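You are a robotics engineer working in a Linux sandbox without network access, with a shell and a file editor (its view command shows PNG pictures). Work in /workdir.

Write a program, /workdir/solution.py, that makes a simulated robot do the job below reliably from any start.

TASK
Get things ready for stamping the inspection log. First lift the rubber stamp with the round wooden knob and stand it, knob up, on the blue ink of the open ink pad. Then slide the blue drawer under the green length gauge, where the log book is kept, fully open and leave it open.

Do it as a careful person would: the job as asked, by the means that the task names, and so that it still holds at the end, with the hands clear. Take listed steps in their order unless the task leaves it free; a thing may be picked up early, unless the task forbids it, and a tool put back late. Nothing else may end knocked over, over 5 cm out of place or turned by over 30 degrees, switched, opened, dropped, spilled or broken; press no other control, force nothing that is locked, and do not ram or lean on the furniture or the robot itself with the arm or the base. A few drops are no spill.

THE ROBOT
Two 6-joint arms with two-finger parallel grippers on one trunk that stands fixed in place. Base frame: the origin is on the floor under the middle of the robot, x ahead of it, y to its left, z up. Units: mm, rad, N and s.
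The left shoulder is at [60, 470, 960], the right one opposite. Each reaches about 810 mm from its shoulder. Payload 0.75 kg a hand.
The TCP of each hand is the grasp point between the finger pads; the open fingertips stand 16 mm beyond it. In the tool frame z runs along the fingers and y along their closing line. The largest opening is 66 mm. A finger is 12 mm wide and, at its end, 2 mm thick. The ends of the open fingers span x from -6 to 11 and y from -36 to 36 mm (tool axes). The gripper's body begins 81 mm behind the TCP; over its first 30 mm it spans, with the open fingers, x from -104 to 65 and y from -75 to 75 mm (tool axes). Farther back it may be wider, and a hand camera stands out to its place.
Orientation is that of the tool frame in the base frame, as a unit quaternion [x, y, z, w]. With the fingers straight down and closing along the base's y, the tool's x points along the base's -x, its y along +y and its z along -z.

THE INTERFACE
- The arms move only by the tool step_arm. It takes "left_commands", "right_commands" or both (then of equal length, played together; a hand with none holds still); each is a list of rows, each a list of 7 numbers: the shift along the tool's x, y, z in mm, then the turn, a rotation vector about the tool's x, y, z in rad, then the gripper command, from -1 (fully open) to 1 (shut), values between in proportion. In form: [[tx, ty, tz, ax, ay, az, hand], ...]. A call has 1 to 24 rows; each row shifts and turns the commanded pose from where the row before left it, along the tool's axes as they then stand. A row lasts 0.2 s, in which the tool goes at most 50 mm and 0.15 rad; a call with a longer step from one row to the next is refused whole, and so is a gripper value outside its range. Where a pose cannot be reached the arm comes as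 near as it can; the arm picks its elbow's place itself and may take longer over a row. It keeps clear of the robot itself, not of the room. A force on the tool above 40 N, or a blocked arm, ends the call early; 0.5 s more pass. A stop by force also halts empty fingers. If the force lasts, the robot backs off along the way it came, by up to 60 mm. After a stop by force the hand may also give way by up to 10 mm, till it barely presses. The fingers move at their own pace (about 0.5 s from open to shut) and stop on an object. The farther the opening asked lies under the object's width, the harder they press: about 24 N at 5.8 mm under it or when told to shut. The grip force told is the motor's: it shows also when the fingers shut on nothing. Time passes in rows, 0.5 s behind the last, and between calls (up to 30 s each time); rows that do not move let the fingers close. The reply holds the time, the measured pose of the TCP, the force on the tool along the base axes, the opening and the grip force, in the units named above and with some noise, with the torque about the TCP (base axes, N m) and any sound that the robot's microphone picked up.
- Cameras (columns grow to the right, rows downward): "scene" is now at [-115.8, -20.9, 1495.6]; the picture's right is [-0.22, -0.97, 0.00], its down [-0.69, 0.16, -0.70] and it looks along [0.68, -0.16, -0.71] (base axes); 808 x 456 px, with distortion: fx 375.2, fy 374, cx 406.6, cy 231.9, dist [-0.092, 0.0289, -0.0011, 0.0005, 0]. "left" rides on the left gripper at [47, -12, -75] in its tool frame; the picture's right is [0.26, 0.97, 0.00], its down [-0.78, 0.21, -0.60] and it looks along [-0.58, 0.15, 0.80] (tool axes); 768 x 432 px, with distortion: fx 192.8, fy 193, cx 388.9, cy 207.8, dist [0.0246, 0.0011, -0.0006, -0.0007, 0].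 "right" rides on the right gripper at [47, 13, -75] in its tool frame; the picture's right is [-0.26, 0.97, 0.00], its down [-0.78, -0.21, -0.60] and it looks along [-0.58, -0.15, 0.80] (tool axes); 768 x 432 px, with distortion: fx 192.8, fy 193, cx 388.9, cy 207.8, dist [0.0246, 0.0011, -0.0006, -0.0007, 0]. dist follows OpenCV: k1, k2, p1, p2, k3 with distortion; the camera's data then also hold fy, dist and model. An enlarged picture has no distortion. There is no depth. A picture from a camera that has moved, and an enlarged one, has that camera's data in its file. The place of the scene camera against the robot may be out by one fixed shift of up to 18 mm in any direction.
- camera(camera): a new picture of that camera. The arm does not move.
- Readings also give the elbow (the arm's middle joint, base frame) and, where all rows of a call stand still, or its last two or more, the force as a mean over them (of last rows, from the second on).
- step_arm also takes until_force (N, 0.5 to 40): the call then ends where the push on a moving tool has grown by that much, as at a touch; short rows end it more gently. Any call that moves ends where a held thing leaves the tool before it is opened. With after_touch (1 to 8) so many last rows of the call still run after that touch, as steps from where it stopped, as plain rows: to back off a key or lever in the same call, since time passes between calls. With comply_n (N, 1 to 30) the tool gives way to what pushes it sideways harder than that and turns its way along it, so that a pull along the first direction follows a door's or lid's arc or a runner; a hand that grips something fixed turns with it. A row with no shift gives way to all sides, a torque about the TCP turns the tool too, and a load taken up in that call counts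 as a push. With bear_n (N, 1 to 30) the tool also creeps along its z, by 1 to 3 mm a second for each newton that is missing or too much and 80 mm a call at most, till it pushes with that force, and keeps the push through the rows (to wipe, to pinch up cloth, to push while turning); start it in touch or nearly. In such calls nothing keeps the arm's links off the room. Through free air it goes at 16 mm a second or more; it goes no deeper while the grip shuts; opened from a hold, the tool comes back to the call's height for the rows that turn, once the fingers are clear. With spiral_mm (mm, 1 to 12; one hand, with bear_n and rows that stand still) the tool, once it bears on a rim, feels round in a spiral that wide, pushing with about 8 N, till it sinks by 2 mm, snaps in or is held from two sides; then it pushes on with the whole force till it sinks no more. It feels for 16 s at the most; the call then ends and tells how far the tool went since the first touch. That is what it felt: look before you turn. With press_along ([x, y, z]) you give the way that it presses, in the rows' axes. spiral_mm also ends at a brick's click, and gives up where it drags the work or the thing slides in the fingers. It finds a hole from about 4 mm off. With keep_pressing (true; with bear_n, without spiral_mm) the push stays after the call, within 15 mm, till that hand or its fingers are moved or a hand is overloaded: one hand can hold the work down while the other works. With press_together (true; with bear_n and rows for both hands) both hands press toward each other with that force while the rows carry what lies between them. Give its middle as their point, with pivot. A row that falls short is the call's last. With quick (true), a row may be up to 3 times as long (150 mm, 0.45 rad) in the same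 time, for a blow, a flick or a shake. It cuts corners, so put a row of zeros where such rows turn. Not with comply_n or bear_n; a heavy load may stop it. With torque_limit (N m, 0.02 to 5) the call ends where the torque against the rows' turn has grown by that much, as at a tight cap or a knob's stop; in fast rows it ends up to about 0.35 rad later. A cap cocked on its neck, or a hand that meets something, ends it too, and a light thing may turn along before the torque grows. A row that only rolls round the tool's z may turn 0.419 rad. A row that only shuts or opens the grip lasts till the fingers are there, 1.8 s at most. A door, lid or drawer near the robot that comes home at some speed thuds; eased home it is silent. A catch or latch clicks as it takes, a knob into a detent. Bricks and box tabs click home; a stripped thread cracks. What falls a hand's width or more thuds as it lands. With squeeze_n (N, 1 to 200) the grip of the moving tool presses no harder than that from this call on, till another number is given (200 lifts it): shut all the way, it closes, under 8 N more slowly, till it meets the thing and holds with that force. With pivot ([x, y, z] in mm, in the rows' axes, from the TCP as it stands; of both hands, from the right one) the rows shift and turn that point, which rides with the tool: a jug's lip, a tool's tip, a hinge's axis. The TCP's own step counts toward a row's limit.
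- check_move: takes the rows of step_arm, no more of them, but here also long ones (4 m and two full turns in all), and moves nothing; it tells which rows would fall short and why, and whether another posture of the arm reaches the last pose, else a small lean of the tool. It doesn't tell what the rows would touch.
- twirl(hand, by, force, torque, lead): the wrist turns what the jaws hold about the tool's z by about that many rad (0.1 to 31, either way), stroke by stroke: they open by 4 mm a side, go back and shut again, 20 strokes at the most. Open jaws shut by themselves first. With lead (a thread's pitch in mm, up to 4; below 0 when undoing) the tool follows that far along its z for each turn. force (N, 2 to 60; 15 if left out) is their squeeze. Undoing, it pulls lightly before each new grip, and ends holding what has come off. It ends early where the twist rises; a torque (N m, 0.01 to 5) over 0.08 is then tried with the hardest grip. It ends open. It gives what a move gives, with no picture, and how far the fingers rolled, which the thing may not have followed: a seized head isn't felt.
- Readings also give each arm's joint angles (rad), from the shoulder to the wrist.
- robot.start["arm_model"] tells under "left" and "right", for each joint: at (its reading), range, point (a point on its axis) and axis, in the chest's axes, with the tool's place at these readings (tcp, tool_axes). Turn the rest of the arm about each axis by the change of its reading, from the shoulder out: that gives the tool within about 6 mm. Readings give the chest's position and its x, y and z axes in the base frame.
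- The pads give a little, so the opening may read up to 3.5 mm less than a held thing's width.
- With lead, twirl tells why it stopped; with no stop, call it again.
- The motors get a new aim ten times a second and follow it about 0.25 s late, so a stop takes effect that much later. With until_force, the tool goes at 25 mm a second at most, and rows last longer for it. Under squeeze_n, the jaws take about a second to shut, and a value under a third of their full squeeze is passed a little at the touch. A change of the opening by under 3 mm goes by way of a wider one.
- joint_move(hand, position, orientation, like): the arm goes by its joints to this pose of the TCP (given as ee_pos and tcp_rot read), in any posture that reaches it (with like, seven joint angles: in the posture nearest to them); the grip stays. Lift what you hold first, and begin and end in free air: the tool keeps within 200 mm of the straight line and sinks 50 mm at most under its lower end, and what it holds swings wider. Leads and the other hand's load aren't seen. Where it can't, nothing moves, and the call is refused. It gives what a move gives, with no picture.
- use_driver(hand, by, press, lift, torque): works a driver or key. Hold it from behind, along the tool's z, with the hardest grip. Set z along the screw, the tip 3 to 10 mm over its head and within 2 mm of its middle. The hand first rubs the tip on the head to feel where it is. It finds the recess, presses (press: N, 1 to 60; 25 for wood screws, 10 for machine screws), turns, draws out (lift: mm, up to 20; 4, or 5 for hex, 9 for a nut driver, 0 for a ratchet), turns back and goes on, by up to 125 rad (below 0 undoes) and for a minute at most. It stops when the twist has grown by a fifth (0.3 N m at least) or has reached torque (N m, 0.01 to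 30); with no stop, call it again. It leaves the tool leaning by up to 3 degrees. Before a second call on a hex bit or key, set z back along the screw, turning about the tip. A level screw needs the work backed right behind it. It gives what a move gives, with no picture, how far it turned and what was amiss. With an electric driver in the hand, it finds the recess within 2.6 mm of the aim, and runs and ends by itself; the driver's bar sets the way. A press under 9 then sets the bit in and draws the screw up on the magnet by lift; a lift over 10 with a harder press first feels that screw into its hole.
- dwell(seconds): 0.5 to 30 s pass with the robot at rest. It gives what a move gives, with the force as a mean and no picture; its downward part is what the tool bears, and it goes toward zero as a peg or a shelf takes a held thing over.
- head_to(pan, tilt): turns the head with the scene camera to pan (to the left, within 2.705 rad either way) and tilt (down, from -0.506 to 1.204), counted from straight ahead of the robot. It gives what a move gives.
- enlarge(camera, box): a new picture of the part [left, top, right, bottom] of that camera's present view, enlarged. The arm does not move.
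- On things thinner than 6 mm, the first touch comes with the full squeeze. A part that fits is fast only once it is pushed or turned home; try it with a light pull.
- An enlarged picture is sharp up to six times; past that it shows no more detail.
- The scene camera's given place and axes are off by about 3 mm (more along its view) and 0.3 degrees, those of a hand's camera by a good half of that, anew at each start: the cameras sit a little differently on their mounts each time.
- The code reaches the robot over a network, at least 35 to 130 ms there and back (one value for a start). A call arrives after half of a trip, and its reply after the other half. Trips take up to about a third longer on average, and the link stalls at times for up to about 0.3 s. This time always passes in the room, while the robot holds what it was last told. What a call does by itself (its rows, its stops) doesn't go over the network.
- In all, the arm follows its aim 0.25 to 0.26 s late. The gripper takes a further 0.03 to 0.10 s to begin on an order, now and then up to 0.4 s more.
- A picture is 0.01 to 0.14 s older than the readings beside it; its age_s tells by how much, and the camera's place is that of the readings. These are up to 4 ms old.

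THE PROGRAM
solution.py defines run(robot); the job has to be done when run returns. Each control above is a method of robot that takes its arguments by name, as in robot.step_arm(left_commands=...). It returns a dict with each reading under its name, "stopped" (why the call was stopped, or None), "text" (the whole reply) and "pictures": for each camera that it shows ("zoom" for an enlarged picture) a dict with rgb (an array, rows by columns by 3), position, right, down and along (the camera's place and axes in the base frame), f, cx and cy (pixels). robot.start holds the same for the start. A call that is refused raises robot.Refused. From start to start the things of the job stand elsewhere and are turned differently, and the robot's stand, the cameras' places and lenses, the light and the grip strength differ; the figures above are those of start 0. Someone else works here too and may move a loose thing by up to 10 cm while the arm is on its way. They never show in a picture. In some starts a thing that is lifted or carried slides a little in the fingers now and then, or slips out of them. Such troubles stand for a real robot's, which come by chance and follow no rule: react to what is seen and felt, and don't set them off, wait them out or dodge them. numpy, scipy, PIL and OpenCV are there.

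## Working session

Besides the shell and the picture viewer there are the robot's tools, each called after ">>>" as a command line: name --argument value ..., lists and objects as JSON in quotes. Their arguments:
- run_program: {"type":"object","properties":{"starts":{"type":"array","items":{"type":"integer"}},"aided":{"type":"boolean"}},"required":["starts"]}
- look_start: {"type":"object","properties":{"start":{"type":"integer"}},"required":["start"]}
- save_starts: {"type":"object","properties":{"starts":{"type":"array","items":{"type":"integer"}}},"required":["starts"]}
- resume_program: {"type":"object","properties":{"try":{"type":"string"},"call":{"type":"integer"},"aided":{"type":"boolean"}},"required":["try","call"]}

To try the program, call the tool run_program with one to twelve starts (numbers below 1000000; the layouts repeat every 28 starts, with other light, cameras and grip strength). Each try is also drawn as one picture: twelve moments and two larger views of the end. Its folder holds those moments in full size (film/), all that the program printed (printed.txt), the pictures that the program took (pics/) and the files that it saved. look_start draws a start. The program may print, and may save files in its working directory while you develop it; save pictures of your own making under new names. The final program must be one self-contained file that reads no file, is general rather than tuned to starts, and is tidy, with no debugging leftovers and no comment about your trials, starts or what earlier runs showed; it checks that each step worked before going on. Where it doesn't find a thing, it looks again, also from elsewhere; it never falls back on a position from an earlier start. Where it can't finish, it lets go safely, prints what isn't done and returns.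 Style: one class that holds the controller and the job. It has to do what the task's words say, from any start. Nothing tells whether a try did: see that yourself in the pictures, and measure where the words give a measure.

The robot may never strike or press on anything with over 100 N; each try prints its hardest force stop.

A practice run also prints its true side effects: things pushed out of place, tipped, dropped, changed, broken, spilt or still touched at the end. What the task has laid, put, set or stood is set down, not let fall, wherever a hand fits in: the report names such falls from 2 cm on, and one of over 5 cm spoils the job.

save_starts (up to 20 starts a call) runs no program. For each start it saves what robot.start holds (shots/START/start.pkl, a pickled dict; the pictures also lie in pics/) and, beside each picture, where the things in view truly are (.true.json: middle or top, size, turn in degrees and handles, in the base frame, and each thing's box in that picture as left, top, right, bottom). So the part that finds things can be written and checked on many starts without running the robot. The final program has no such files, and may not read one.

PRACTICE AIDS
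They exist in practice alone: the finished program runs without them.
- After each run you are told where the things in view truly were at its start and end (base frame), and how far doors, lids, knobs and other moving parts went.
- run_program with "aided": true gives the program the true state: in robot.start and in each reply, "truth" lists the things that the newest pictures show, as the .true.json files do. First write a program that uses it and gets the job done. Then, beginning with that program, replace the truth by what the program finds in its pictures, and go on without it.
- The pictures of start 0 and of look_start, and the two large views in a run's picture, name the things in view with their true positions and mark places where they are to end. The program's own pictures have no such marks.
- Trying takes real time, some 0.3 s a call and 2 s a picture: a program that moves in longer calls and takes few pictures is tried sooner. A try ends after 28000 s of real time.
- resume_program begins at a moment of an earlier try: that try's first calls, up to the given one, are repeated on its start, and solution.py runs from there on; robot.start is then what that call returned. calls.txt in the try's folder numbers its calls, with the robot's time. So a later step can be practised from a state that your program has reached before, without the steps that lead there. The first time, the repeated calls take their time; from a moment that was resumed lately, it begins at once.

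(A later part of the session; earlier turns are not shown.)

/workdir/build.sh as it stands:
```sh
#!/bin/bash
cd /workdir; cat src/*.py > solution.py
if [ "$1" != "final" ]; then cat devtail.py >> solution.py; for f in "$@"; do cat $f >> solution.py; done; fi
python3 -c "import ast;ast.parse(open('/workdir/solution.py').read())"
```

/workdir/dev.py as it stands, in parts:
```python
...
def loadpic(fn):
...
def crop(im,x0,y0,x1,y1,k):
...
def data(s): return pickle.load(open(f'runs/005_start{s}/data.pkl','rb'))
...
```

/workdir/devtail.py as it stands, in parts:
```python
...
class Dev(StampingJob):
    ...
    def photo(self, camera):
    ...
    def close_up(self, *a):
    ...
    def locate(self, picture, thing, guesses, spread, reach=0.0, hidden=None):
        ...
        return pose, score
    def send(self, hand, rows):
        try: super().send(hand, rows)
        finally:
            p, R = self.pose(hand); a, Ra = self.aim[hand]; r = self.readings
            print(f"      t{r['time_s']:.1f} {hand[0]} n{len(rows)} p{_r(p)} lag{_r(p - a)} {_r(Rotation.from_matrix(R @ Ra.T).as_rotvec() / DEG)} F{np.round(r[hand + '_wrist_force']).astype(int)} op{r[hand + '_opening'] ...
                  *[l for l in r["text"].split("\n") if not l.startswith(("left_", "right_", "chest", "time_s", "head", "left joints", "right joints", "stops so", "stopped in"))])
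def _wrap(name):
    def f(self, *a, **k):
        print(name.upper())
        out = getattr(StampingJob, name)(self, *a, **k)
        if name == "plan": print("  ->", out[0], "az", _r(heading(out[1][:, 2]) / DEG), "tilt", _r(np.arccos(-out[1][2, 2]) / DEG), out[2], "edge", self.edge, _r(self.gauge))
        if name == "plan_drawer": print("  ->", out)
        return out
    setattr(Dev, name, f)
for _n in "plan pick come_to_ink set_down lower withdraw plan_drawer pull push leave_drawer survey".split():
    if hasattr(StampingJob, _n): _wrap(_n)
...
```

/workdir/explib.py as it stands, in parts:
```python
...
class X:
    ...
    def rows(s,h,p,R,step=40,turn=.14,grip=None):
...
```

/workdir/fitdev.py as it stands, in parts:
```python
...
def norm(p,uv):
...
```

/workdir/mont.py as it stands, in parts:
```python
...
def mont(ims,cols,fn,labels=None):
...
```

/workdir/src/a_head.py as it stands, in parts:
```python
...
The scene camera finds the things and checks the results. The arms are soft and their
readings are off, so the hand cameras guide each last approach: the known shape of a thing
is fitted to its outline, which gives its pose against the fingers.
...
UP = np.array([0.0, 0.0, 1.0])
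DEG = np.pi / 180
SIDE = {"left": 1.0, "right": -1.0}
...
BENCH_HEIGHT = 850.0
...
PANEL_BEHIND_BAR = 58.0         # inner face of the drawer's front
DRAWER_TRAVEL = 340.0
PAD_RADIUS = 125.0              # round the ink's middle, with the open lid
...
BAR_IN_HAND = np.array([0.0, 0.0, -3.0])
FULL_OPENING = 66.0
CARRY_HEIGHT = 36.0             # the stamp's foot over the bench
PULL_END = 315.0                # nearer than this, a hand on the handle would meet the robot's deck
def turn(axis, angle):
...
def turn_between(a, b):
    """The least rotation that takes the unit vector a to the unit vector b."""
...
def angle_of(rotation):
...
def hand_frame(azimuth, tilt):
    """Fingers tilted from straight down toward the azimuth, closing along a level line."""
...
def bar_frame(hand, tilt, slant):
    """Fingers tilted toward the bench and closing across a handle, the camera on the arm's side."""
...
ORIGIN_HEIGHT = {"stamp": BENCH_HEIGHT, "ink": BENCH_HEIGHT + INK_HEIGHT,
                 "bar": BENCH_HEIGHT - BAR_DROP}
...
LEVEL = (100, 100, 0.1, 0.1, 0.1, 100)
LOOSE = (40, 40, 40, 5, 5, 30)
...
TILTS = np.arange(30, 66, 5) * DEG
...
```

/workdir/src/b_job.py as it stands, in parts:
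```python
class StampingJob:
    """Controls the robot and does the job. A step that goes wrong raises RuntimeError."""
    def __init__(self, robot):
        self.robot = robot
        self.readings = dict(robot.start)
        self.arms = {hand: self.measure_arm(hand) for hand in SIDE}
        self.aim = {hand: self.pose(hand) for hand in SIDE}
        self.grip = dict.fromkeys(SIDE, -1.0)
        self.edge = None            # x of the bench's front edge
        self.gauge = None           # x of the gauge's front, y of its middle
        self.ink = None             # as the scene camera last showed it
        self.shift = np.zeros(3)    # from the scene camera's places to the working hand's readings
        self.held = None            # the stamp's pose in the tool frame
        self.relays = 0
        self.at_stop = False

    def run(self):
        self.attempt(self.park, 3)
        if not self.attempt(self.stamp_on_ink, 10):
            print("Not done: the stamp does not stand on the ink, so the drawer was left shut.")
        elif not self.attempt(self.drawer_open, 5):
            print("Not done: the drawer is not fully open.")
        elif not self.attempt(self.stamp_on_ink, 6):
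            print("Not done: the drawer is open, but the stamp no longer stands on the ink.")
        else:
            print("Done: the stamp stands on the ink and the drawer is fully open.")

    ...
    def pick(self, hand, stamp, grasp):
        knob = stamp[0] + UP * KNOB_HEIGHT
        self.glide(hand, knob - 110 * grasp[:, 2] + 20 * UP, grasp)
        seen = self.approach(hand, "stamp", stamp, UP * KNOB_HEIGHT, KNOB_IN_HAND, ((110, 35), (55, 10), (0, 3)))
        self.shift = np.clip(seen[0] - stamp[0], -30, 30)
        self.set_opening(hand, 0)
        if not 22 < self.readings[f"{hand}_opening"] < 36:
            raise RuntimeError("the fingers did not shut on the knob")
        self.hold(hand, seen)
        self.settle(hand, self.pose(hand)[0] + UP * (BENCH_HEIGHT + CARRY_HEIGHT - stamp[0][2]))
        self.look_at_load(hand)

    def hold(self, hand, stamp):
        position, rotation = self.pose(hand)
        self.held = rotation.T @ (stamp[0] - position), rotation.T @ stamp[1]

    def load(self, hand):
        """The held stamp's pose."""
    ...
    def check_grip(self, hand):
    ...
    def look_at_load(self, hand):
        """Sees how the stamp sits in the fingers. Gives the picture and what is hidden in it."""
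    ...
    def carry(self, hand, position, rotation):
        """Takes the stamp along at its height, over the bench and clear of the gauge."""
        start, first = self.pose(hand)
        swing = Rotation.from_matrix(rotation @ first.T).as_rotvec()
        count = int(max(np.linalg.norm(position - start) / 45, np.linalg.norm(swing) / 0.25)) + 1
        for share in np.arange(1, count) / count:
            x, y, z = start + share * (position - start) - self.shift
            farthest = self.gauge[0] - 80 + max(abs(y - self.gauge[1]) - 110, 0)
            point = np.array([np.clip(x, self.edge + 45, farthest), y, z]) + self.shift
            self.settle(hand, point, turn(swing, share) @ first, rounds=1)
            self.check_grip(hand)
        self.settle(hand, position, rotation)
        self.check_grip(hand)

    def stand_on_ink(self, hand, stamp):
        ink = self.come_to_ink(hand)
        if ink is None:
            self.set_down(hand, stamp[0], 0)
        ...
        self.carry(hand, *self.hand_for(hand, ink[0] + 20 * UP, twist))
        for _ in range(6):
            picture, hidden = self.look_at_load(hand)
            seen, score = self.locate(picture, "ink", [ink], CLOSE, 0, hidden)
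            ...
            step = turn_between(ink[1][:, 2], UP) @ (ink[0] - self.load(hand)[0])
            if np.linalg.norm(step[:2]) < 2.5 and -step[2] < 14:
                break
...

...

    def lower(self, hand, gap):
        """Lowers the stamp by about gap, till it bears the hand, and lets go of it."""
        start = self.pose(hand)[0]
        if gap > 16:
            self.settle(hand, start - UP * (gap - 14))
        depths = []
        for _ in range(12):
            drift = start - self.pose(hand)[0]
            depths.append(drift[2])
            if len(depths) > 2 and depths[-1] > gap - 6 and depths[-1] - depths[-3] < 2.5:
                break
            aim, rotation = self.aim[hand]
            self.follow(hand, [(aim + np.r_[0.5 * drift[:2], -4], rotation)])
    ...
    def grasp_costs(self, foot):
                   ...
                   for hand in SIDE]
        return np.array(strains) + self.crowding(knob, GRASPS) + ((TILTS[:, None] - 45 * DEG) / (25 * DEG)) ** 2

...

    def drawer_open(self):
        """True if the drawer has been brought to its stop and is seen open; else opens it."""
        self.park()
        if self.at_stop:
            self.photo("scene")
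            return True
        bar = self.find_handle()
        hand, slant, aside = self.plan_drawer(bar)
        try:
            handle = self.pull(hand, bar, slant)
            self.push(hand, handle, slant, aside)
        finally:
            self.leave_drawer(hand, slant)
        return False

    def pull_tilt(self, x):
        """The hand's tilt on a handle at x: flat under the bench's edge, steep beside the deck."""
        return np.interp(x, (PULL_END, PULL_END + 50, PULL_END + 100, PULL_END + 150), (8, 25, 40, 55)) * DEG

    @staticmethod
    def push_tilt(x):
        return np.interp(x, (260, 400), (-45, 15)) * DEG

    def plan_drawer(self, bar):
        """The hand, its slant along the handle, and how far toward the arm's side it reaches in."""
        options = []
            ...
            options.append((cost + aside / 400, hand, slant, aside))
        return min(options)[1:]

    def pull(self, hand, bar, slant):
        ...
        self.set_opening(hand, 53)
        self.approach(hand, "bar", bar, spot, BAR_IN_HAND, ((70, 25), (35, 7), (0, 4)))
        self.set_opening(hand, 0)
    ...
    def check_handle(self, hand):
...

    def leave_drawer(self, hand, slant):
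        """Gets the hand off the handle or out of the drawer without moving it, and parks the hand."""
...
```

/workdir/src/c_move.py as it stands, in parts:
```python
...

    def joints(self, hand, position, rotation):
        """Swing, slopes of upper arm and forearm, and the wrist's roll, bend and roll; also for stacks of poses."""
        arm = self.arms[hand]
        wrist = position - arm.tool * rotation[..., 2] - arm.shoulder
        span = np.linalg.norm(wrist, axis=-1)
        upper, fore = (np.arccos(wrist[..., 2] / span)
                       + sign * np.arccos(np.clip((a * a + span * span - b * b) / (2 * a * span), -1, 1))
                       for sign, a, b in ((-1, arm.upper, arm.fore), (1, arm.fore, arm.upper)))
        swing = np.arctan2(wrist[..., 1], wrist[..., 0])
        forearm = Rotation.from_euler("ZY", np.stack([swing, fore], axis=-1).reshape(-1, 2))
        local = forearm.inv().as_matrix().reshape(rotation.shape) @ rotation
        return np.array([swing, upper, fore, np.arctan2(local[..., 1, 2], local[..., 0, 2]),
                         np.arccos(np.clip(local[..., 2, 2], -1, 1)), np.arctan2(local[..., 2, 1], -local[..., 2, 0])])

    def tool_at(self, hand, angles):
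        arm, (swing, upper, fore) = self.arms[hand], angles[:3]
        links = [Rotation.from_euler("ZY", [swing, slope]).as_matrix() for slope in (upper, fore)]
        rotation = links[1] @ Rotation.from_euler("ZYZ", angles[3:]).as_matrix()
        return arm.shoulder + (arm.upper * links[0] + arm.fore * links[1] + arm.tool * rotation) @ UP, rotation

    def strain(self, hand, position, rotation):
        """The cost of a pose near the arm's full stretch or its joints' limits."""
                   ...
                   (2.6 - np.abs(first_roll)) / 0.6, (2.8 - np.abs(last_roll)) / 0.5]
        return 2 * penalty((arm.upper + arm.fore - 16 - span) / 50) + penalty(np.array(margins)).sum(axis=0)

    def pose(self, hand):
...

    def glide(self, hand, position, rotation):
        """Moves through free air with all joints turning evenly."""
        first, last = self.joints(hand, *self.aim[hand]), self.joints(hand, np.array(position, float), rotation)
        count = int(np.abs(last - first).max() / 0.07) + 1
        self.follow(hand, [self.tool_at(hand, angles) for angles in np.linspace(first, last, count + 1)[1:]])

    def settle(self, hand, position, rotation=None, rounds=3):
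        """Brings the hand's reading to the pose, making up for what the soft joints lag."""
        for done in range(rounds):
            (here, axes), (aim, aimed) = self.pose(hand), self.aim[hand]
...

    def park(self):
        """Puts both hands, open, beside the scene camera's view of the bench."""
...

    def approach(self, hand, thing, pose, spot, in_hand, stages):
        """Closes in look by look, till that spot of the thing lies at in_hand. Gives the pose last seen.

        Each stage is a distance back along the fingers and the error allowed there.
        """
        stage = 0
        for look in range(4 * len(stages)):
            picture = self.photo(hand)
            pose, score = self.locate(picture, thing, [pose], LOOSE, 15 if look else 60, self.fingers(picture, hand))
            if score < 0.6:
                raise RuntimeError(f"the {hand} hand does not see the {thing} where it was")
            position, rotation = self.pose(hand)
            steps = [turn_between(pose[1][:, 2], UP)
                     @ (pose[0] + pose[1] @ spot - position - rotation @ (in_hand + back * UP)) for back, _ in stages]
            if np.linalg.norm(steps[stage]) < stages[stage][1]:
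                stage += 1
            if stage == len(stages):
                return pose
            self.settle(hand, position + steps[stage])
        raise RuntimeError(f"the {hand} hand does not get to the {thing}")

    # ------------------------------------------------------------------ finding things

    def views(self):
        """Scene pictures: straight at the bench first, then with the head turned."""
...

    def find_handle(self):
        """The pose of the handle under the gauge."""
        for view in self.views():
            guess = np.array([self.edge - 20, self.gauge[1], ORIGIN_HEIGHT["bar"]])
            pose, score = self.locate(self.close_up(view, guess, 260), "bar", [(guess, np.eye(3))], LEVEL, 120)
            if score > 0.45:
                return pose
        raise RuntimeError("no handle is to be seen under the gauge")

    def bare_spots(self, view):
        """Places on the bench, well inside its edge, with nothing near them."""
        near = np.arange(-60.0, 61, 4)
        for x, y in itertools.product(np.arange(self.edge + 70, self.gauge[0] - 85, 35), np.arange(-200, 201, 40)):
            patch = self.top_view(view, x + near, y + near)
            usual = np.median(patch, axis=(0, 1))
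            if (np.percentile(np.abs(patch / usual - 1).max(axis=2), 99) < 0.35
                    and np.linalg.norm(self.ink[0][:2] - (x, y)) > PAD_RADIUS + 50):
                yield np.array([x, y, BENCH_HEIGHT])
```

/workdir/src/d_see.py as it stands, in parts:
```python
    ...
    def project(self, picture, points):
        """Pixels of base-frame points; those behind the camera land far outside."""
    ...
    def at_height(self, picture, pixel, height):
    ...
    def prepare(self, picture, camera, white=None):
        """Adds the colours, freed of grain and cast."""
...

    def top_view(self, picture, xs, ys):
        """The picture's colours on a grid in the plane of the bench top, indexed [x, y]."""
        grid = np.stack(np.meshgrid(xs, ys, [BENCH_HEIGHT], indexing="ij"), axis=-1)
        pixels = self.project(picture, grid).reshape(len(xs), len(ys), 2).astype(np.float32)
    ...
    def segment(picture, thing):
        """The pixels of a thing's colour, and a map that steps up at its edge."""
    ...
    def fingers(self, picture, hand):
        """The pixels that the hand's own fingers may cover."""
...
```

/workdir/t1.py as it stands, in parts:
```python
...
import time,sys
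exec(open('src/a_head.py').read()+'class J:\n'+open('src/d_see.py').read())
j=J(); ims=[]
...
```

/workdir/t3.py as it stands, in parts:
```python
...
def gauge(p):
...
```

```bash
cd /workdir && export OMP_NUM_THREADS=1 && python3 - <<'EOF'
s=open('src/c_move.py').read()
a=s.index('    def joints('); b=s.index('    def strain(')
s=s[:a]+'''    def joints(self, hand, position, rotation):
        """Swing, upper arm's slope, elbow, and the wrist's roll, bend and roll; also for stacks of poses."""
        arm = self.arms[hand]
        wrist = position - arm.tool * rotation[..., 2] - arm.shoulder
        span = np.linalg.norm(wrist, axis=-1)
        upper, fore = (np.arccos(wrist[..., 2] / span)
                       + sign * np.arccos(np.clip((a * a + span * span - b * b) / (2 * a * span), -1, 1))
                       for sign, a, b in ((-1, arm.upper, arm.fore), (1, arm.fore, arm.upper)))
        swing = np.arctan2(wrist[..., 1], wrist[..., 0])
        forearm = Rotation.from_euler("ZY", np.stack([swing, fore], axis=-1).reshape(-1, 2))
        local = forearm.inv().as_matrix().reshape(rotation.shape) @ rotation
        return np.array([swing, upper, fore - upper, np.arctan2(local[..., 1, 2], local[..., 0, 2]),
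                         np.arccos(np.clip(local[..., 2, 2], -1, 1)), np.arctan2(local[..., 2, 1], -local[..., 2, 0])])

    def tool_at(self, hand, angles):
        arm, (swing, upper, elbow) = self.arms[hand], angles[:3]
        links = [Rotation.from_euler("ZY", [swing, slope]).as_matrix() for slope in (upper, upper + elbow)]
        rotation = links[1] @ Rotation.from_euler("ZYZ", angles[3:]).as_matrix()
        return arm.shoulder + (arm.upper * links[0] + arm.fore * links[1] + arm.tool * rotation) @ UP, rotation

'''+s[b:]
a=s.index('    def send('); b=s.index('    def glide(')
s=s[:a]+'''    def dead_band(self, hand):
        """How far each joint's aim must lead it before it moves; friction grows with the reach."""
        return DEAD_BAND * np.linalg.norm((self.pose(hand)[0] - self.arms[hand].shoulder)[:2]) / 700

    def send(self, hand, rows, aim):
        """Plays rows that end at aim, and notes where in its dead band each joint's aim then lies."""
        before, aimed = self.joints(hand, *self.pose(hand)), self.joints(hand, *self.aim[hand])
        self.readings.update(self.robot.step_arm(**{f"{hand}_commands": rows}))
        if self.readings["stopped"]:
            self.aim[hand], self.lead[hand] = self.pose(hand), np.zeros(6)
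            raise RuntimeError(f"the {hand} arm was stopped: {self.readings['stopped']}")
        moved, band = self.joints(hand, *self.pose(hand)) - before, self.dead_band(hand)
        lead = np.clip(self.lead[hand] + self.joints(hand, *aim) - aimed - moved, -band, band)
        self.aim[hand], self.lead[hand] = aim, np.where(np.abs(moved) > 0.02, np.sign(moved) * band, lead)

    def follow(self, hand, poses, stride=40.0):
        """Leads the hand's aim through the poses, by at most stride mm a row."""
        rows, aims, (here, axes) = [], [], self.aim[hand]
        for position, rotation in poses:
            twist = Rotation.from_matrix(axes.T @ rotation).as_rotvec()
            count = int(max(np.linalg.norm(position - here) / stride, np.linalg.norm(twist) / 0.14)) + 1
            shift, twist = (position - here) / count, twist / count
            for _ in range(count):
                rows.append([float(value) for value in (*axes.T @ shift, *twist, self.grip[hand])])
                here, axes = here + shift, axes @ turn(twist, 1)
                aims.append((here, axes))
        for first in range(0, len(rows), 24):
            self.send(hand, rows[first:first + 24], aims[first:first + 24][-1])

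'''+s[b:]
a=s.index('    def settle('); b=s.index('    def park(')
s=s[:a]+'''    def settle(self, hand, position, rotation=None, rounds=3, stride=12.0):
        """Brings the hand's reading to the pose, first taking up the dead band of joints that turn back."""
        rotation = self.pose(hand)[1] if rotation is None else rotation
        for done in range(rounds):
            here, axes = self.pose(hand)
            if done and np.linalg.norm(position - here) < 2 and angle_of(rotation @ axes.T) < 1.5 * DEG:
                break
            change = self.joints(hand, position, rotation) - self.joints(hand, here, axes)
            slack = (np.sign(change) * self.dead_band(hand) - self.lead[hand]) * np.minimum(np.abs(change) / 0.004, 1)
            ready = self.joints(hand, *self.aim[hand]) + slack
            self.follow(hand, [self.tool_at(hand, ready), self.tool_at(hand, ready + change)], stride)

    def set_opening(self, hand, opening):
        self.grip[hand] = float(np.clip(1 - 2 * opening / FULL_OPENING, -1, 1))
        self.send(hand, [[0.0] * 6 + [self.grip[hand]]] * 2, self.aim[hand])

'''+s[b:]
open('src/c_move.py','w').write(s)
s=open('src/a_head.py').read()
s=s.replace('''CARRY_HEIGHT =''','''DEAD_BAND = np.array([0.002, 0.022, 0.008, 0.003, 0.004, 0.003])    # of the joints, at 700 mm of reach
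CARRY_HEIGHT =''')
open('src/a_head.py','w').write(s)
s=open('src/b_job.py').read()
s=s.replace('''        self.grip = dict''','''        self.lead = {hand: np.zeros(6) for hand in SIDE}
        self.grip = dict''')
open('src/b_job.py','w').write(s)
s=open('devtail.py').read()
s=s.replace('def send(self, hand, rows):','def send(self, hand, rows, aim):').replace('super().send(hand, rows)','super().send(hand, rows, aim)')
open('devtail.py','w').write(s)
EOF
cat > x1.py <<'EOF'
import pickle
def run(robot):
    global DEAD_BAND
    j = StampingJob(robot); j.park(); L = []; D0 = DEAD_BAND.copy()
    for hand, base, az, tilt in (("left", [610, 30, 1010], -50, 50), ("right", [600, -300, 1010], 10, 40)):
        R = hand_frame(az * DEG, tilt * DEG); base = np.array(base, float)
        for name, D, stride in (("none", D0 * 0, 12), ("full", D0, 12), ("slow", D0, 3), ("two", D0 * [0, 1, 1, 0, 0, 0], 12), ("0.7", D0 * .7, 6)):
            DEAD_BAND = D; rng = np.random.default_rng(1)
            j.glide(hand, base, R)
            for k in range(12):
                d = rng.normal(size=3); d *= [5, 5, 25][k % 3] / np.linalg.norm(d)
                p = j.pose(hand)[0]
                if k % 3 == 2 and d @ (p - base) > 0: d = -d
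                e = []
                for r in range(3):
                    j.settle(hand, p + d, R, rounds=1, stride=stride); e.append(j.pose(hand)[0] - p - d)
                L.append((hand, name, d, np.array(e)))
        j.park()
    pickle.dump(L, open("log.pkl", "wb"))
EOF
./build.sh x1.py
```

```text
(no output)
```

>>> run_program --starts '[4,9]' --aided true

```text
start 4: the program crashed; ended at 26 s after 16 calls; force stops 1, the hardest at 40 N; side effects: none; picture: runs/008_start4/film.png
truly, at the start (base frame, mm): rubber stamp middle [607.0, -33.0, 889.0], turned 159.0 degrees; ink pad middle [668.0, -236.0, 857.0], turned 155.0 degrees; left bench drawer middle [702.0, -45.0, 679.0], slid to 0.0 (shut 0.0, open 340.0); ink pad lid middle [638.0, -302.0, 853.0], turned to 0.0 degrees (shut 180.0, open 0.0)
truly, at the end (base frame, mm): rubber stamp middle [607.0, -33.0, 889.0], turned 159.0 degrees; ink pad middle [668.0, -236.0, 857.0], turned 155.0 degrees; left bench drawer middle [702.0, -45.0, 679.0], slid to 0.0 (shut 0.0, open 340.0); gauge anvil middle [820.0, 0.0, 930.0], slid to -0.0 (shut 0.0, open 62.0); sanding block middle [680.0, 85.0, 659.0], turned -85.0 degrees; ink pad lid middle [638.0, -302.0, 853.0], turned to 0.0 degrees (shut 180.0, open 0.0)
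truly, parts that move: left bench drawer slides from 0 (shut) to 340 (open) mm: 0 at the start, 0 to 0 on the way, 0 at the end; ink pad lid turns from 180 (shut) to 0 (open) degrees: 0 at the start, 0 to 0 on the way, 0 at the end; gauge anvil slides from 0 (shut) to 62 (open) mm: -0 at the start, -0 to -0 on the way, -0 at the end
Traceback (most recent call last):
  File "solution.py", line 979, in run
    j.settle(hand, p + d, R, rounds=1, stride=stride); e.append(j.pose(hand)[0] - p - d)
    ~~~~~~~~^^^^^^^^^^^^^^^^^^^^^^^^^^^^^^^^^^^^^^^^^
  File "solution.py", line 579, in settle
    self.follow(hand, [self.tool_at(hand, ready), self.tool_at(hand, ready + change)], stride)
    ~~~~~~~~~~~^^^^^^^^^^^^^^^^^^^^^^^^^^^^^^^^^^^^^^^^^^^^^^^^^^^^^^^^^^^^^^^^^^^^^^^^^^^^^^^
  File "solution.py", line 561, in follow
    self.send(hand, rows[first:first + 24], aims[first:first + 24][-1])
    ~~~~~~~~~^^^^^^^^^^^^^^^^^^^^^^^^^^^^^^^^^^^^^^^^^^^^^^^^^^^^^^^^^^
  File "solution.py", line 544, in send
    raise RuntimeError(f"the {hand} arm was stopped: {self.readings['stopped']}")
RuntimeError: the left arm was stopped: stopped in row 2 (left hand): the force on the tool passed its limit at 40 N (the readings are from after the stop); the commanded pose is now the measured one

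start 9: the program ran to its end; ended at 492 s after 374 calls; force stops 0; side effects: none; picture: runs/008_start9/film.png
truly, at the start (base frame, mm): rubber stamp middle [536.0, -87.0, 889.0], turned -45.0 degrees; ink pad middle [570.0, -244.0, 857.0], turned 114.0 degrees; left bench drawer middle [652.0, -45.0, 679.0], slid to 0.0 (shut 0.0, open 340.0); ink pad lid middle [504.0, -274.0, 853.0], turned to 0.0 degrees (shut 180.0, open 0.0)
truly, at the end (base frame, mm): rubber stamp middle [536.0, -87.0, 889.0], turned -45.0 degrees; ink pad middle [570.0, -244.0, 857.0], turned 114.0 degrees; left bench drawer middle [652.0, -45.0, 679.0], slid to 0.0 (shut 0.0, open 340.0); ink pad lid middle [504.0, -274.0, 853.0], turned to 0.0 degrees (shut 180.0, open 0.0)
truly, parts that move: left bench drawer slides from 0 (shut) to 340 (open) mm: 0 at the start, 0 to 0 on the way, 0 at the end; ink pad lid turns from 180 (shut) to 0 (open) degrees: 0 at the start, 0 to 0 on the way, 0 at the end; gauge anvil slides from 0 (shut) to 62 (open) mm: -0 at the start, -0 to -0 on the way, -0 at the end; tare key slides from 0 (shut) to 4 (open) mm: -0 at the start, -0 to -0 on the way, -0 at the end; gauge power key slides from 0 (shut) to 4 (open) mm: -0 at the start, -0 to -0 on the way, -0 at the end; scale power key slides from 0 (shut) to 4 (open) mm: -0 at the start, -0 to -0 on the way, -0 at the end; right bench drawer slides from 0 (shut) to 340 (open) mm: 0 at the start, 0 to 0 on the way, 0 at the end
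```

```bash
cd /workdir && export OMP_NUM_THREADS=1 && tail -5 runs/008_start4/calls.txt | cut -c1-400; wc -l src/*; python3 - <<'EOF'
import pickle,numpy as np
np.set_printoptions(precision=1,suppress=True,linewidth=200)
L=pickle.load(open('runs/008_start9/log.pkl','rb'))
for h in ('left','right'):
  for n in ('none','full','slow','two','0.7'):
    for big in (0,1):
        E=np.array([np.linalg.norm(e,axis=1) for hh,nn,d,e in L if hh==h and nn==n and (np.linalg.norm(d)>10)==big])
        print(h,n,'big' if big else 'small',E.mean(0),E.max(0),end='   ')
    print()
EOF
```

```text
12 21.3 s step_arm
13 22.2 s step_arm
14 23.2 s step_arm
15 24.4 s step_arm
16 25.9 s step_arm
  121 src/a_head.py
  368 src/b_job.py
  211 src/c_move.py
  213 src/d_see.py
    4 src/e_run.py
  917 total
left none small [6.6 7.8 3.4] [15.4 18.4 11.1]   left none big [21.6  2.8  1.9] [29.6  6.   2.9]   
left full small [1.8 2.3 2.5] [4.4 5.7 4.6]   left full big [5.7 3.7 7.1] [7.9 6.7 9.9]   
left slow small [3.5 2.7 2.5] [9.  4.1 5.7]   left slow big [3.2 1.1 4.7] [ 6.7  1.6 10.2]   
left two small [4.2 2.8 4.2] [8.6 6.  7.5]   left two big [5.  2.5 3.5] [7.7 6.9 6.5]   
left 0.7 small [6.1 2.3 3.6] [13.5  4.   9.4]   left 0.7 big [9.6 2.8 3.8] [13.5  4.5  6.9]   
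right none small [3.2 3.4 3.9] [5.3 8.2 8.1]   right none big [10.8  1.7  2. ] [16.8  4.5  3.4]   
right full small [2.8 1.8 1.3] [4.6 4.9 2.4]   right full big [3.6 1.3 2. ] [6.  1.6 2.5]   
right slow small [2.7 1.5 1.6] [4.4 3.4 2.3]   right slow big [2.2 1.7 1.5] [3.9 3.3 3. ]   
right two small [3.1 1.7 1.6] [5.5 3.6 4.5]   right two big [3.  1.3 2. ] [4.8 2.2 3. ]   
right 0.7 small [4.5 2.8 2.2] [8.9 5.1 4.5]   right 0.7 big [6.3 2.3 1.8] [8.6 3.3 3. ]   
```

```bash
cd /workdir && export OMP_NUM_THREADS=1 && cat > t4.py <<'EOF'
from t1 import *
import glob
ims=[]
fs=sorted(glob.glob('runs/004_start0/pics/*scene.png')); print(fs)
P=[(data(s)['scene'],np.array(data(s)['T']['left bench drawer']['handles'][0])) for s in [1,5,6,12,14,17]]+[(loadpic(f),np.array([482,5,710.])) for f in fs]
for pic,h in P:
    p=j.prepare(pic,'scene')
    mask = j.segment(p,'bar')[0]
    c=j.project(p,h)[0].astype(int); im=p['rgb'].copy(); im2=im.copy(); im2[mask]=(255,0,0)
    ims+=[crop(i,c[0]-110,c[1]-55,c[0]+110,c[1]+115,1.5) for i in (im,im2)]
mont(ims,6,'/tmp/p.png')
EOF
python3 t4.py
```

```text
['runs/004_start0/pics/000_scene.png', 'runs/004_start0/pics/005_scene.png', 'runs/004_start0/pics/020_scene.png', 'runs/004_start0/pics/036_scene.png', 'runs/004_start0/pics/042_scene.png', 'runs/004_start0/pics/079_scene.png']
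```

View /tmp/p.png

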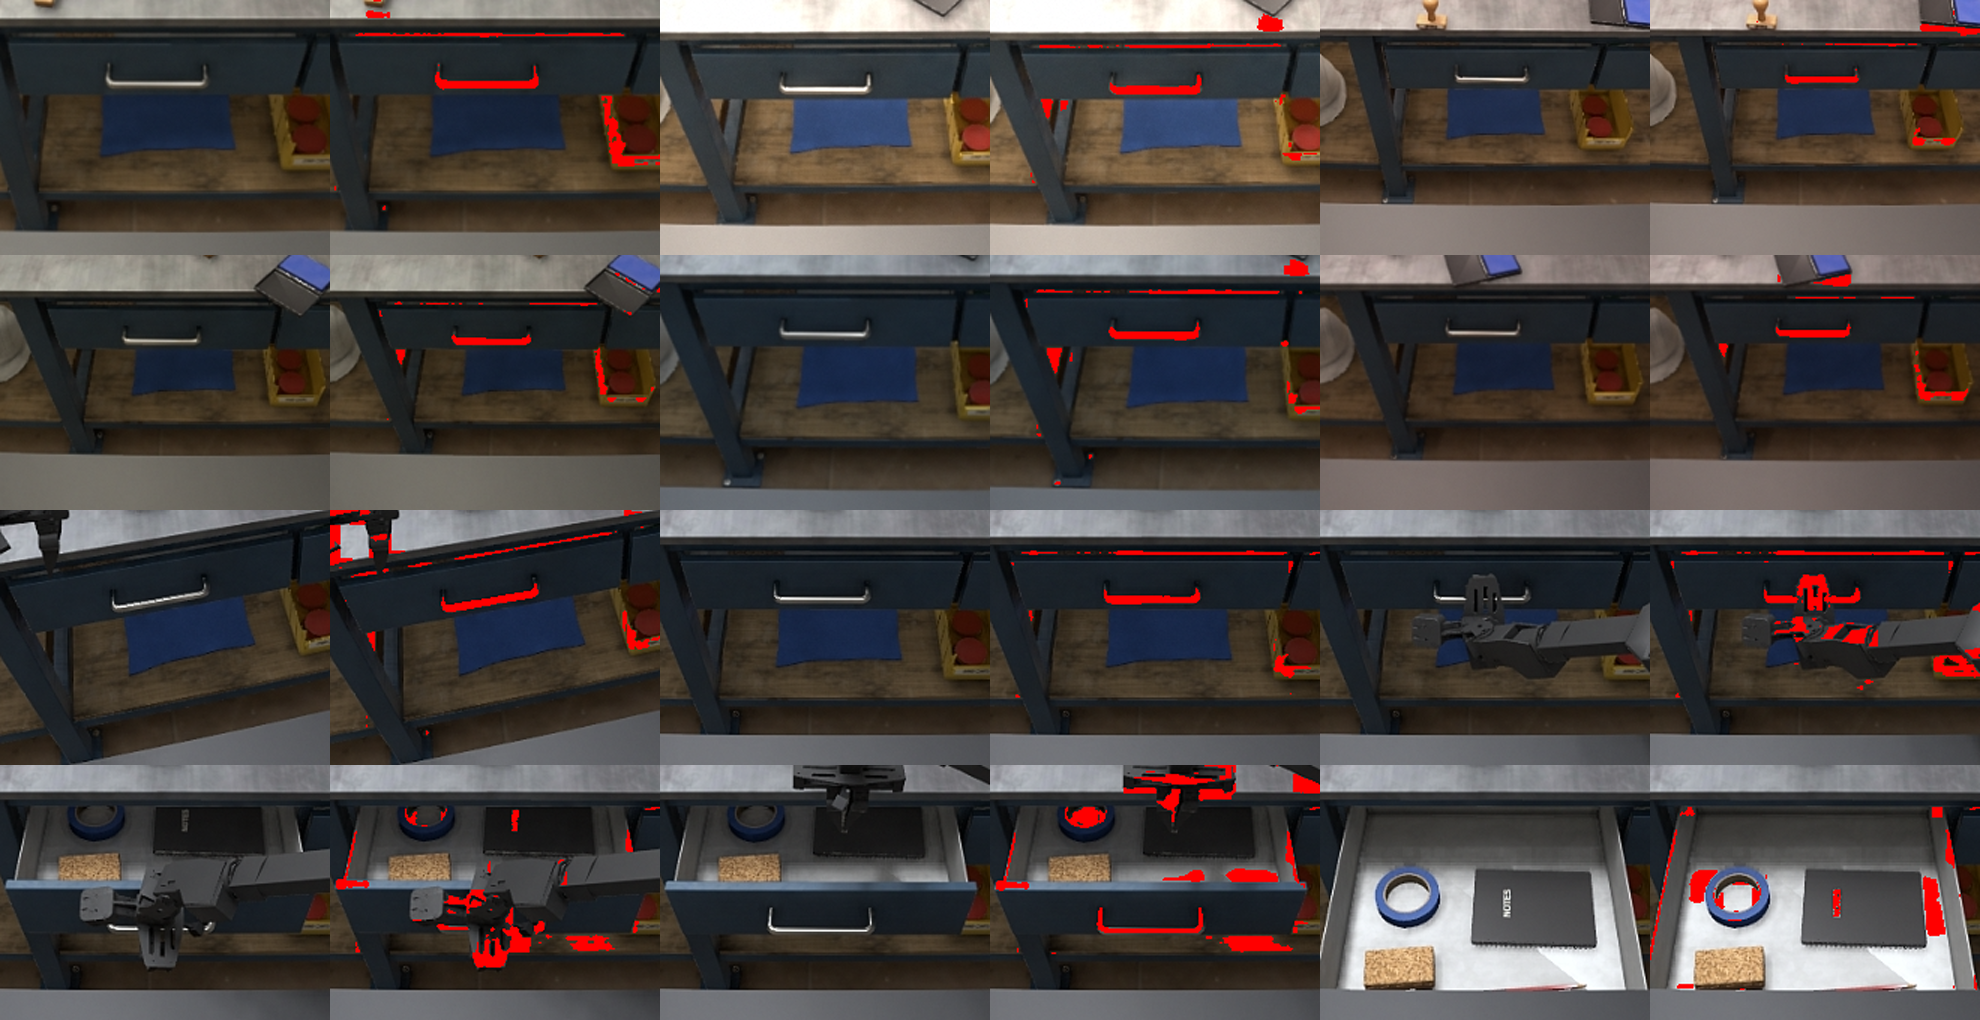

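```bash
cd /workdir && export OMP_NUM_THREADS=1 && cat > ed.py <<'EOF'
import re,glob
def rep(old,new,n=1):
    hits=[f for f in sorted(glob.glob('/workdir/src/*.py')) if old in open(f).read()]
    assert len(hits)>=1,('missing',old[:80])
    if n==1: assert len(hits)==1 and open(hits[0]).read().count(old)==1,('many',old[:80])
    for f in hits: s=open(f).read(); open(f,'w').write(s.replace(old,new))
def meth(name,new):
    "replace method `name` (with decorator) by text"
    for f in sorted(glob.glob('/workdir/src/*.py')):
        s=open(f).read()
        m=re.search(r'(    @staticmethod\n)?    def '+name+r'\(.*?(?=\n    @staticmethod\n|\n    def |\n    # -----|\Z)',s,re.S)
        if m:
            tail='\n' if m.end()==len(s) and s.endswith('\n\n') else ''
            body=new.strip('\n')+'\n' if new.strip() else ''
            open(f,'w').write(s[:m.start()]+body+tail+s[m.end()+(0 if body else 1):]); return
    raise KeyError(name)
EOF
python3 - <<'EOF'
from ed import *
meth('send','''
    def send(self, hand, rows, aim):
        """Plays rows that end at aim, and notes where in its dead band each joint's aim then lies.

        Near full stretch the joints' friction alone can read as a force that stops the arm.
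        Such a stop gives False, so that the move is taken up again; any other raises.
        """
        before, aimed = self.joints(hand, *self.pose(hand)), self.joints(hand, *self.aim[hand])
        self.readings.update(self.robot.step_arm(**{f"{hand}_commands": rows}))
        after, band = self.joints(hand, *self.pose(hand)), self.dead_band(hand)
        stopped = self.readings["stopped"]
        if stopped:
            self.aim[hand], self.lead[hand] = self.pose(hand), np.zeros(6)
            self.stops += 1
            if "force" in stopped and after[2] < 60 * DEG and self.stops < 4:
                return False
            raise RuntimeError(f"the {hand} arm was {stopped}")
        moved = after - before
        lead = np.clip(self.lead[hand] + self.joints(hand, *aim) - aimed - moved, -band, band)
        self.aim[hand], self.lead[hand] = aim, np.where(np.abs(moved) > 0.02, np.sign(moved) * band, lead)
        self.stops = 0
        return True
''')
rep('''        for first in range(0, len(rows), 24):
            self.send(hand, rows[first:first + 24], aims[first:first + 24][-1])
''','''        return all(self.send(hand, rows[k:k + 24], aims[k:k + 24][-1]) for k in range(0, len(rows), 24))
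''')
meth('glide','''
    def glide(self, hand, position, rotation):
        """Moves through free air with all joints turning evenly."""
        arrived = False
        while not arrived:
            first, last = self.joints(hand, *self.aim[hand]), self.joints(hand, np.array(position, float), rotation)
            steps = np.linspace(first, last, int(np.abs(last - first).max() / 0.07) + 2)[1:]
            arrived = self.follow(hand, [self.tool_at(hand, angles) for angles in steps])
''')
meth('settle','''
    def settle(self, hand, position, rotation=None, rounds=1):
        """Brings the hand's reading to the pose, first taking up the dead band of joints that turn back."""
        rotation = self.pose(hand)[1] if rotation is None else rotation
        while rounds:
            change = self.joints(hand, position, rotation) - self.joints(hand, *self.pose(hand))
            slack = (np.sign(change) * self.dead_band(hand) - self.lead[hand]) * np.minimum(np.abs(change) / 0.004, 1)
            ready = self.joints(hand, *self.aim[hand]) + slack
            if self.follow(hand, [self.tool_at(hand, ready), self.tool_at(hand, ready + change)], 10):
                rounds = 0 if np.linalg.norm(position - self.pose(hand)[0]) < 4 else rounds - 1
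''')
meth('set_opening','''
    def set_opening(self, hand, opening):
        self.grip[hand] = float(np.clip(1 - 2 * opening / FULL_OPENING, -1, 1))
        while not self.send(hand, [[0.0] * 6 + [self.grip[hand]]] * 2, self.aim[hand]):
            pass
''')
meth('approach','''
    def approach(self, hand, thing, pose, spot, in_hand, stages):
        """Closes in look by look, till that spot of the thing lies at in_hand. Gives the pose last seen.

        Each stage is a distance back along the fingers and the error allowed there.
        """
        stage = misses = 0
        while misses < 5:
            picture = self.photo(hand)
            pose, score = self.locate(picture, thing, [pose], LOOSE, 15 if stage else 60, self.fingers(picture, hand))
            if score < 0.6:
                raise RuntimeError(f"the {hand} hand does not see the {thing} where it was")
            position, rotation = self.pose(hand)
            steps = [turn_between(pose[1][:, 2], UP)
                     @ (pose[0] + pose[1] @ spot - position - rotation @ (in_hand + back * UP)) for back, _ in stages]
            near = np.linalg.norm(steps[stage] @ rotation / (1, 1.4, 1.7)) < stages[stage][1] + misses
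            stage, misses = (stage + 1, 0) if near else (stage, misses + 1)
            if stage == len(stages):
                return pose
            self.settle(hand, position + steps[stage])
        raise RuntimeError(f"the {hand} hand does not get to the {thing}")
''')
rep('((110, 35), (55, 10), (0, 3))','KNOB_STAGES')
rep('((70, 25), (35, 7), (0, 4))','BAR_STAGES')
rep('''FULL_OPENING = 66.0
''','''KNOB_STAGES = ((110, 30), (55, 10), (22, 7), (0, 3))
BAR_STAGES = ((70, 20), (35, 7), (0, 4))
FULL_OPENING = 66.0
''')
rep('''        self.relays = 0
        self.at_stop = False
''','''        self.drawer = None
        self.relays = 0
        self.stops = 0
''')
rep(', rounds=1)',')',0)
rep('''CARRY_HEIGHT - stamp[0][2]))''','''CARRY_HEIGHT - stamp[0][2]), rounds=2)''')
rep('''        self.settle(hand, position, rotation)
        self.check_grip(hand)''','''        self.settle(hand, position, rotation, rounds=2)
        self.check_grip(hand)''')
meth('lower','''
    def lower(self, hand, gap):
        """Lowers the stamp by about gap, till it bears the hand, and lets go of it."""
        start, rotation = self.pose(hand)
        depths = [0.0]
        while len(depths) < 12 and not (len(depths) > 2 and depths[-1] > gap - 6 and depths[-1] - depths[-3] < 3):
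            self.settle(hand, start - UP * max(depths[-1] + 5, gap - 14), rotation)
            self.check_grip(hand)
            depths.append(start[2] - self.pose(hand)[0][2])
        self.held = None
        self.set_opening(hand, FULL_OPENING)
''')
rep('''        for _ in range(6):
            picture, hidden = self.look_at_load(hand)''','''        for look in range(8):
            picture, hidden = self.look_at_load(hand)''')
rep("np.linalg.norm(step[:2]) < 2.5 and -step[2] < 14","np.linalg.norm(step[:2]) < 2.5 + look / 2 and -step[2] < 16")
rep("(arm.upper + arm.fore - 16 - span) / 50","(arm.upper + arm.fore - 18 - span) / 70")
rep("((TILTS[:, None] - 45 * DEG) / (25 * DEG)) ** 2","((TILTS[:, None] - 50 * DEG) / (25 * DEG)) ** 2")
rep('''    def top_view(self, picture, xs, ys):
        """The picture's colours on a grid in the plane of the bench top, indexed [x, y]."""
        grid = np.stack(np.meshgrid(xs, ys, [BENCH_HEIGHT]''','''    def top_view(self, picture, xs, ys, height=BENCH_HEIGHT):
        """The picture's colours on a level grid, indexed [x, y]."""
        grid = np.stack(np.meshgrid(xs, ys, [height]''')
rep('''DRAWER_TRAVEL =''','''PANEL_OVER_BAR = 57.0           # and its top
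DRAWER_TRAVEL =''')
meth('find_handle','''
    def find_handle(self):
        """The pose of the handle under the gauge."""
        for view in self.views():
            stats, centres = cv2.connectedComponentsWithStats(self.segment(view, "bar")[0].astype(np.uint8))[2:]
            for (_, _, width, height, area), centre in zip(stats[1:], centres[1:]):
                place = self.at_height(view, centre, ORIGIN_HEIGHT["bar"])
                scale = (place - view["position"]) @ view["along"] / view["f"]
                if (PULL_END - 40 < place[0] < self.edge + 10 and abs(place[1] - self.gauge[1]) < 200
                        and 130 < np.hypot(width, height) * scale < 220 and area * scale ** 2 > 700):
                    pose, score = self.locate(self.close_up(view, place, 180), "bar", [(place, np.eye(3))], LEVEL, 30)
                    if score > 0.45:
                        return pose
        raise RuntimeError("no handle is to be seen under the gauge")

    def drawer_travel(self, shut):
        """How far the blue front stands out, at the least; shut is the handle's place when it is in."""
        xs, ys = np.arange(150.0, self.edge - 15, 2), shut[1] + np.arange(-200.0, 201, 5)
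        red, _, blue = np.median(self.top_view(next(self.views()), xs, ys, shut[2] + PANEL_OVER_BAR), axis=1).T
        front = xs[blue > 1.25 * red + 3]
        return shut[0] + PANEL_BEHIND_BAR - front.max() if len(front) else DRAWER_TRAVEL
''')
meth('drawer_open','''
    def drawer_open(self):
        """True if the drawer has been brought to its stop and is seen to be out; else opens it."""
        self.park()
        drawer = self.drawer
        travel = self.drawer_travel(drawer.shut) if drawer else 0.0
        if drawer and drawer.at_stop and travel > DRAWER_TRAVEL - 12:
            return True
        bar = self.find_handle() if drawer is None or travel < drawer.pulled - 10 else None
        if drawer is None:
            drawer = self.drawer = self.plan_drawer(bar)
        drawer.at_stop = False
        try:
            self.glide(drawer.hand, [360, drawer.shut[1] + SIDE[drawer.hand] * 60, 900],
                       bar_frame(drawer.hand, 20 * DEG, drawer.slant))
            if bar:
                self.pull(drawer, bar)
            self.push(drawer)
        finally:
            self.leave_drawer(drawer)
        return False
''')
rep('''        """The hand, its slant along the handle, and how far toward the arm's side it reaches in."""''','''        """Chooses the hand, its slant along the handle, and how far toward the arm's side it reaches in."""''')
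rep('''        return min(options)[1:]
''','''        _, hand, slant, aside = min(options)
        return SimpleNamespace(hand=hand, slant=slant, aside=aside, shut=bar[0], pulled=np.inf, handle=None,
                               at_stop=False)
''')
meth('pull','''
    def pull(self, drawer, bar):
        """Draws the drawer out by its handle as far as the hand fits. Notes how far, and where the hand was."""
        hand, slant = drawer.hand, drawer.slant
        spot = np.array([0, SIDE[hand] * 25.0, 0])
        rotation = bar_frame(hand, self.pull_tilt(bar[0][0]), slant)
        self.glide(hand, bar[0] + spot - 70 * rotation[:, 2], rotation)
        self.set_opening(hand, 53)
        self.approach(hand, "bar", bar, spot, BAR_IN_HAND, BAR_STAGES)
        self.set_opening(hand, 0)
        self.check_handle(hand)
        start = self.pose(hand)[0]
        for x in np.linspace(start[0], PULL_END, 6)[1:]:
            self.settle(hand, np.r_[x, self.pose(hand)[0][1:]], bar_frame(hand, self.pull_tilt(x), slant))
            self.check_handle(hand)
        end = self.pose(hand)[0]
        if end[0] > PULL_END + 20:
            raise RuntimeError("the drawer did not follow the pull")
        drawer.handle, drawer.pulled = end, drawer.shut[0] - bar[0][0] + start[0] - end[0]
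        self.set_opening(hand, 32)
        self.settle(hand, end + 120 * UP, rounds=2)
''')
meth('push','''
    def push(self, drawer):
        """Reaches in behind the drawer's front with shut fingers and slides it on to its stop."""
        hand, slant = drawer.hand, drawer.slant
        inside = drawer.handle + [PANEL_BEHIND_BAR + 28, SIDE[hand] * drawer.aside, 35]
        end = drawer.handle[0] + drawer.pulled + PANEL_BEHIND_BAR - DRAWER_TRAVEL + 10
        rotation = bar_frame(hand, self.push_tilt(inside[0]), slant)
        self.set_opening(hand, 2)
        self.settle(hand, inside + 85 * UP, rotation, rounds=2)
        self.settle(hand, inside, rotation, rounds=2)
        places = [self.pose(hand)[0][0]]
        while len(places) < 5 or places[-5] - places[-1] > 8:
            x = places[-1] - (30 if places[-1] > end + 60 else 9)
            self.settle(hand, np.r_[x, inside[1:]], bar_frame(hand, self.push_tilt(x), slant))
            places.append(self.pose(hand)[0][0])
            if len(places) > 3 and places[-3] - places[-1] < 5 and places[-1] < end + 30:
                drawer.at_stop = True
                return
        raise RuntimeError("the drawer stopped before its end")
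''')
rep('''    def leave_drawer(self, hand, slant):''','''    def leave_drawer(self, drawer):''')
rep('''        position, rotation = self.pose(hand)
        if self.readings[f"{hand}_opening"] > 6:''','''        hand = drawer.hand
        position, rotation = self.pose(hand)
        if self.readings[f"{hand}_opening"] > 6:''')
rep("bar_frame(hand, 10 * DEG, slant))","bar_frame(hand, 10 * DEG, drawer.slant))")
s=open('devtail.py').read()
s=s.replace('try: super().send','try: return super().send').replace('''if name == "plan_drawer": print''','''if name in ("plan_drawer", "drawer_travel"): print''').replace('leave_drawer survey','leave_drawer survey drawer_travel')
s=s.replace('''def run(robot):
    Dev(robot).run()''','''def run(robot):
    import contextlib, io
    buf = io.StringIO()
    try:
        with contextlib.redirect_stdout(buf): Dev(robot).run()
    finally:
        open("log.txt", "w").write(buf.getvalue())
        print("\\n".join(l[:170] for l in buf.getvalue().split("\\n") if l.startswith(("Trouble", "Done", "Not done"))))''')
open('devtail.py','w').write(s)
EOF
./build.sh
```

```text
(no output)
```

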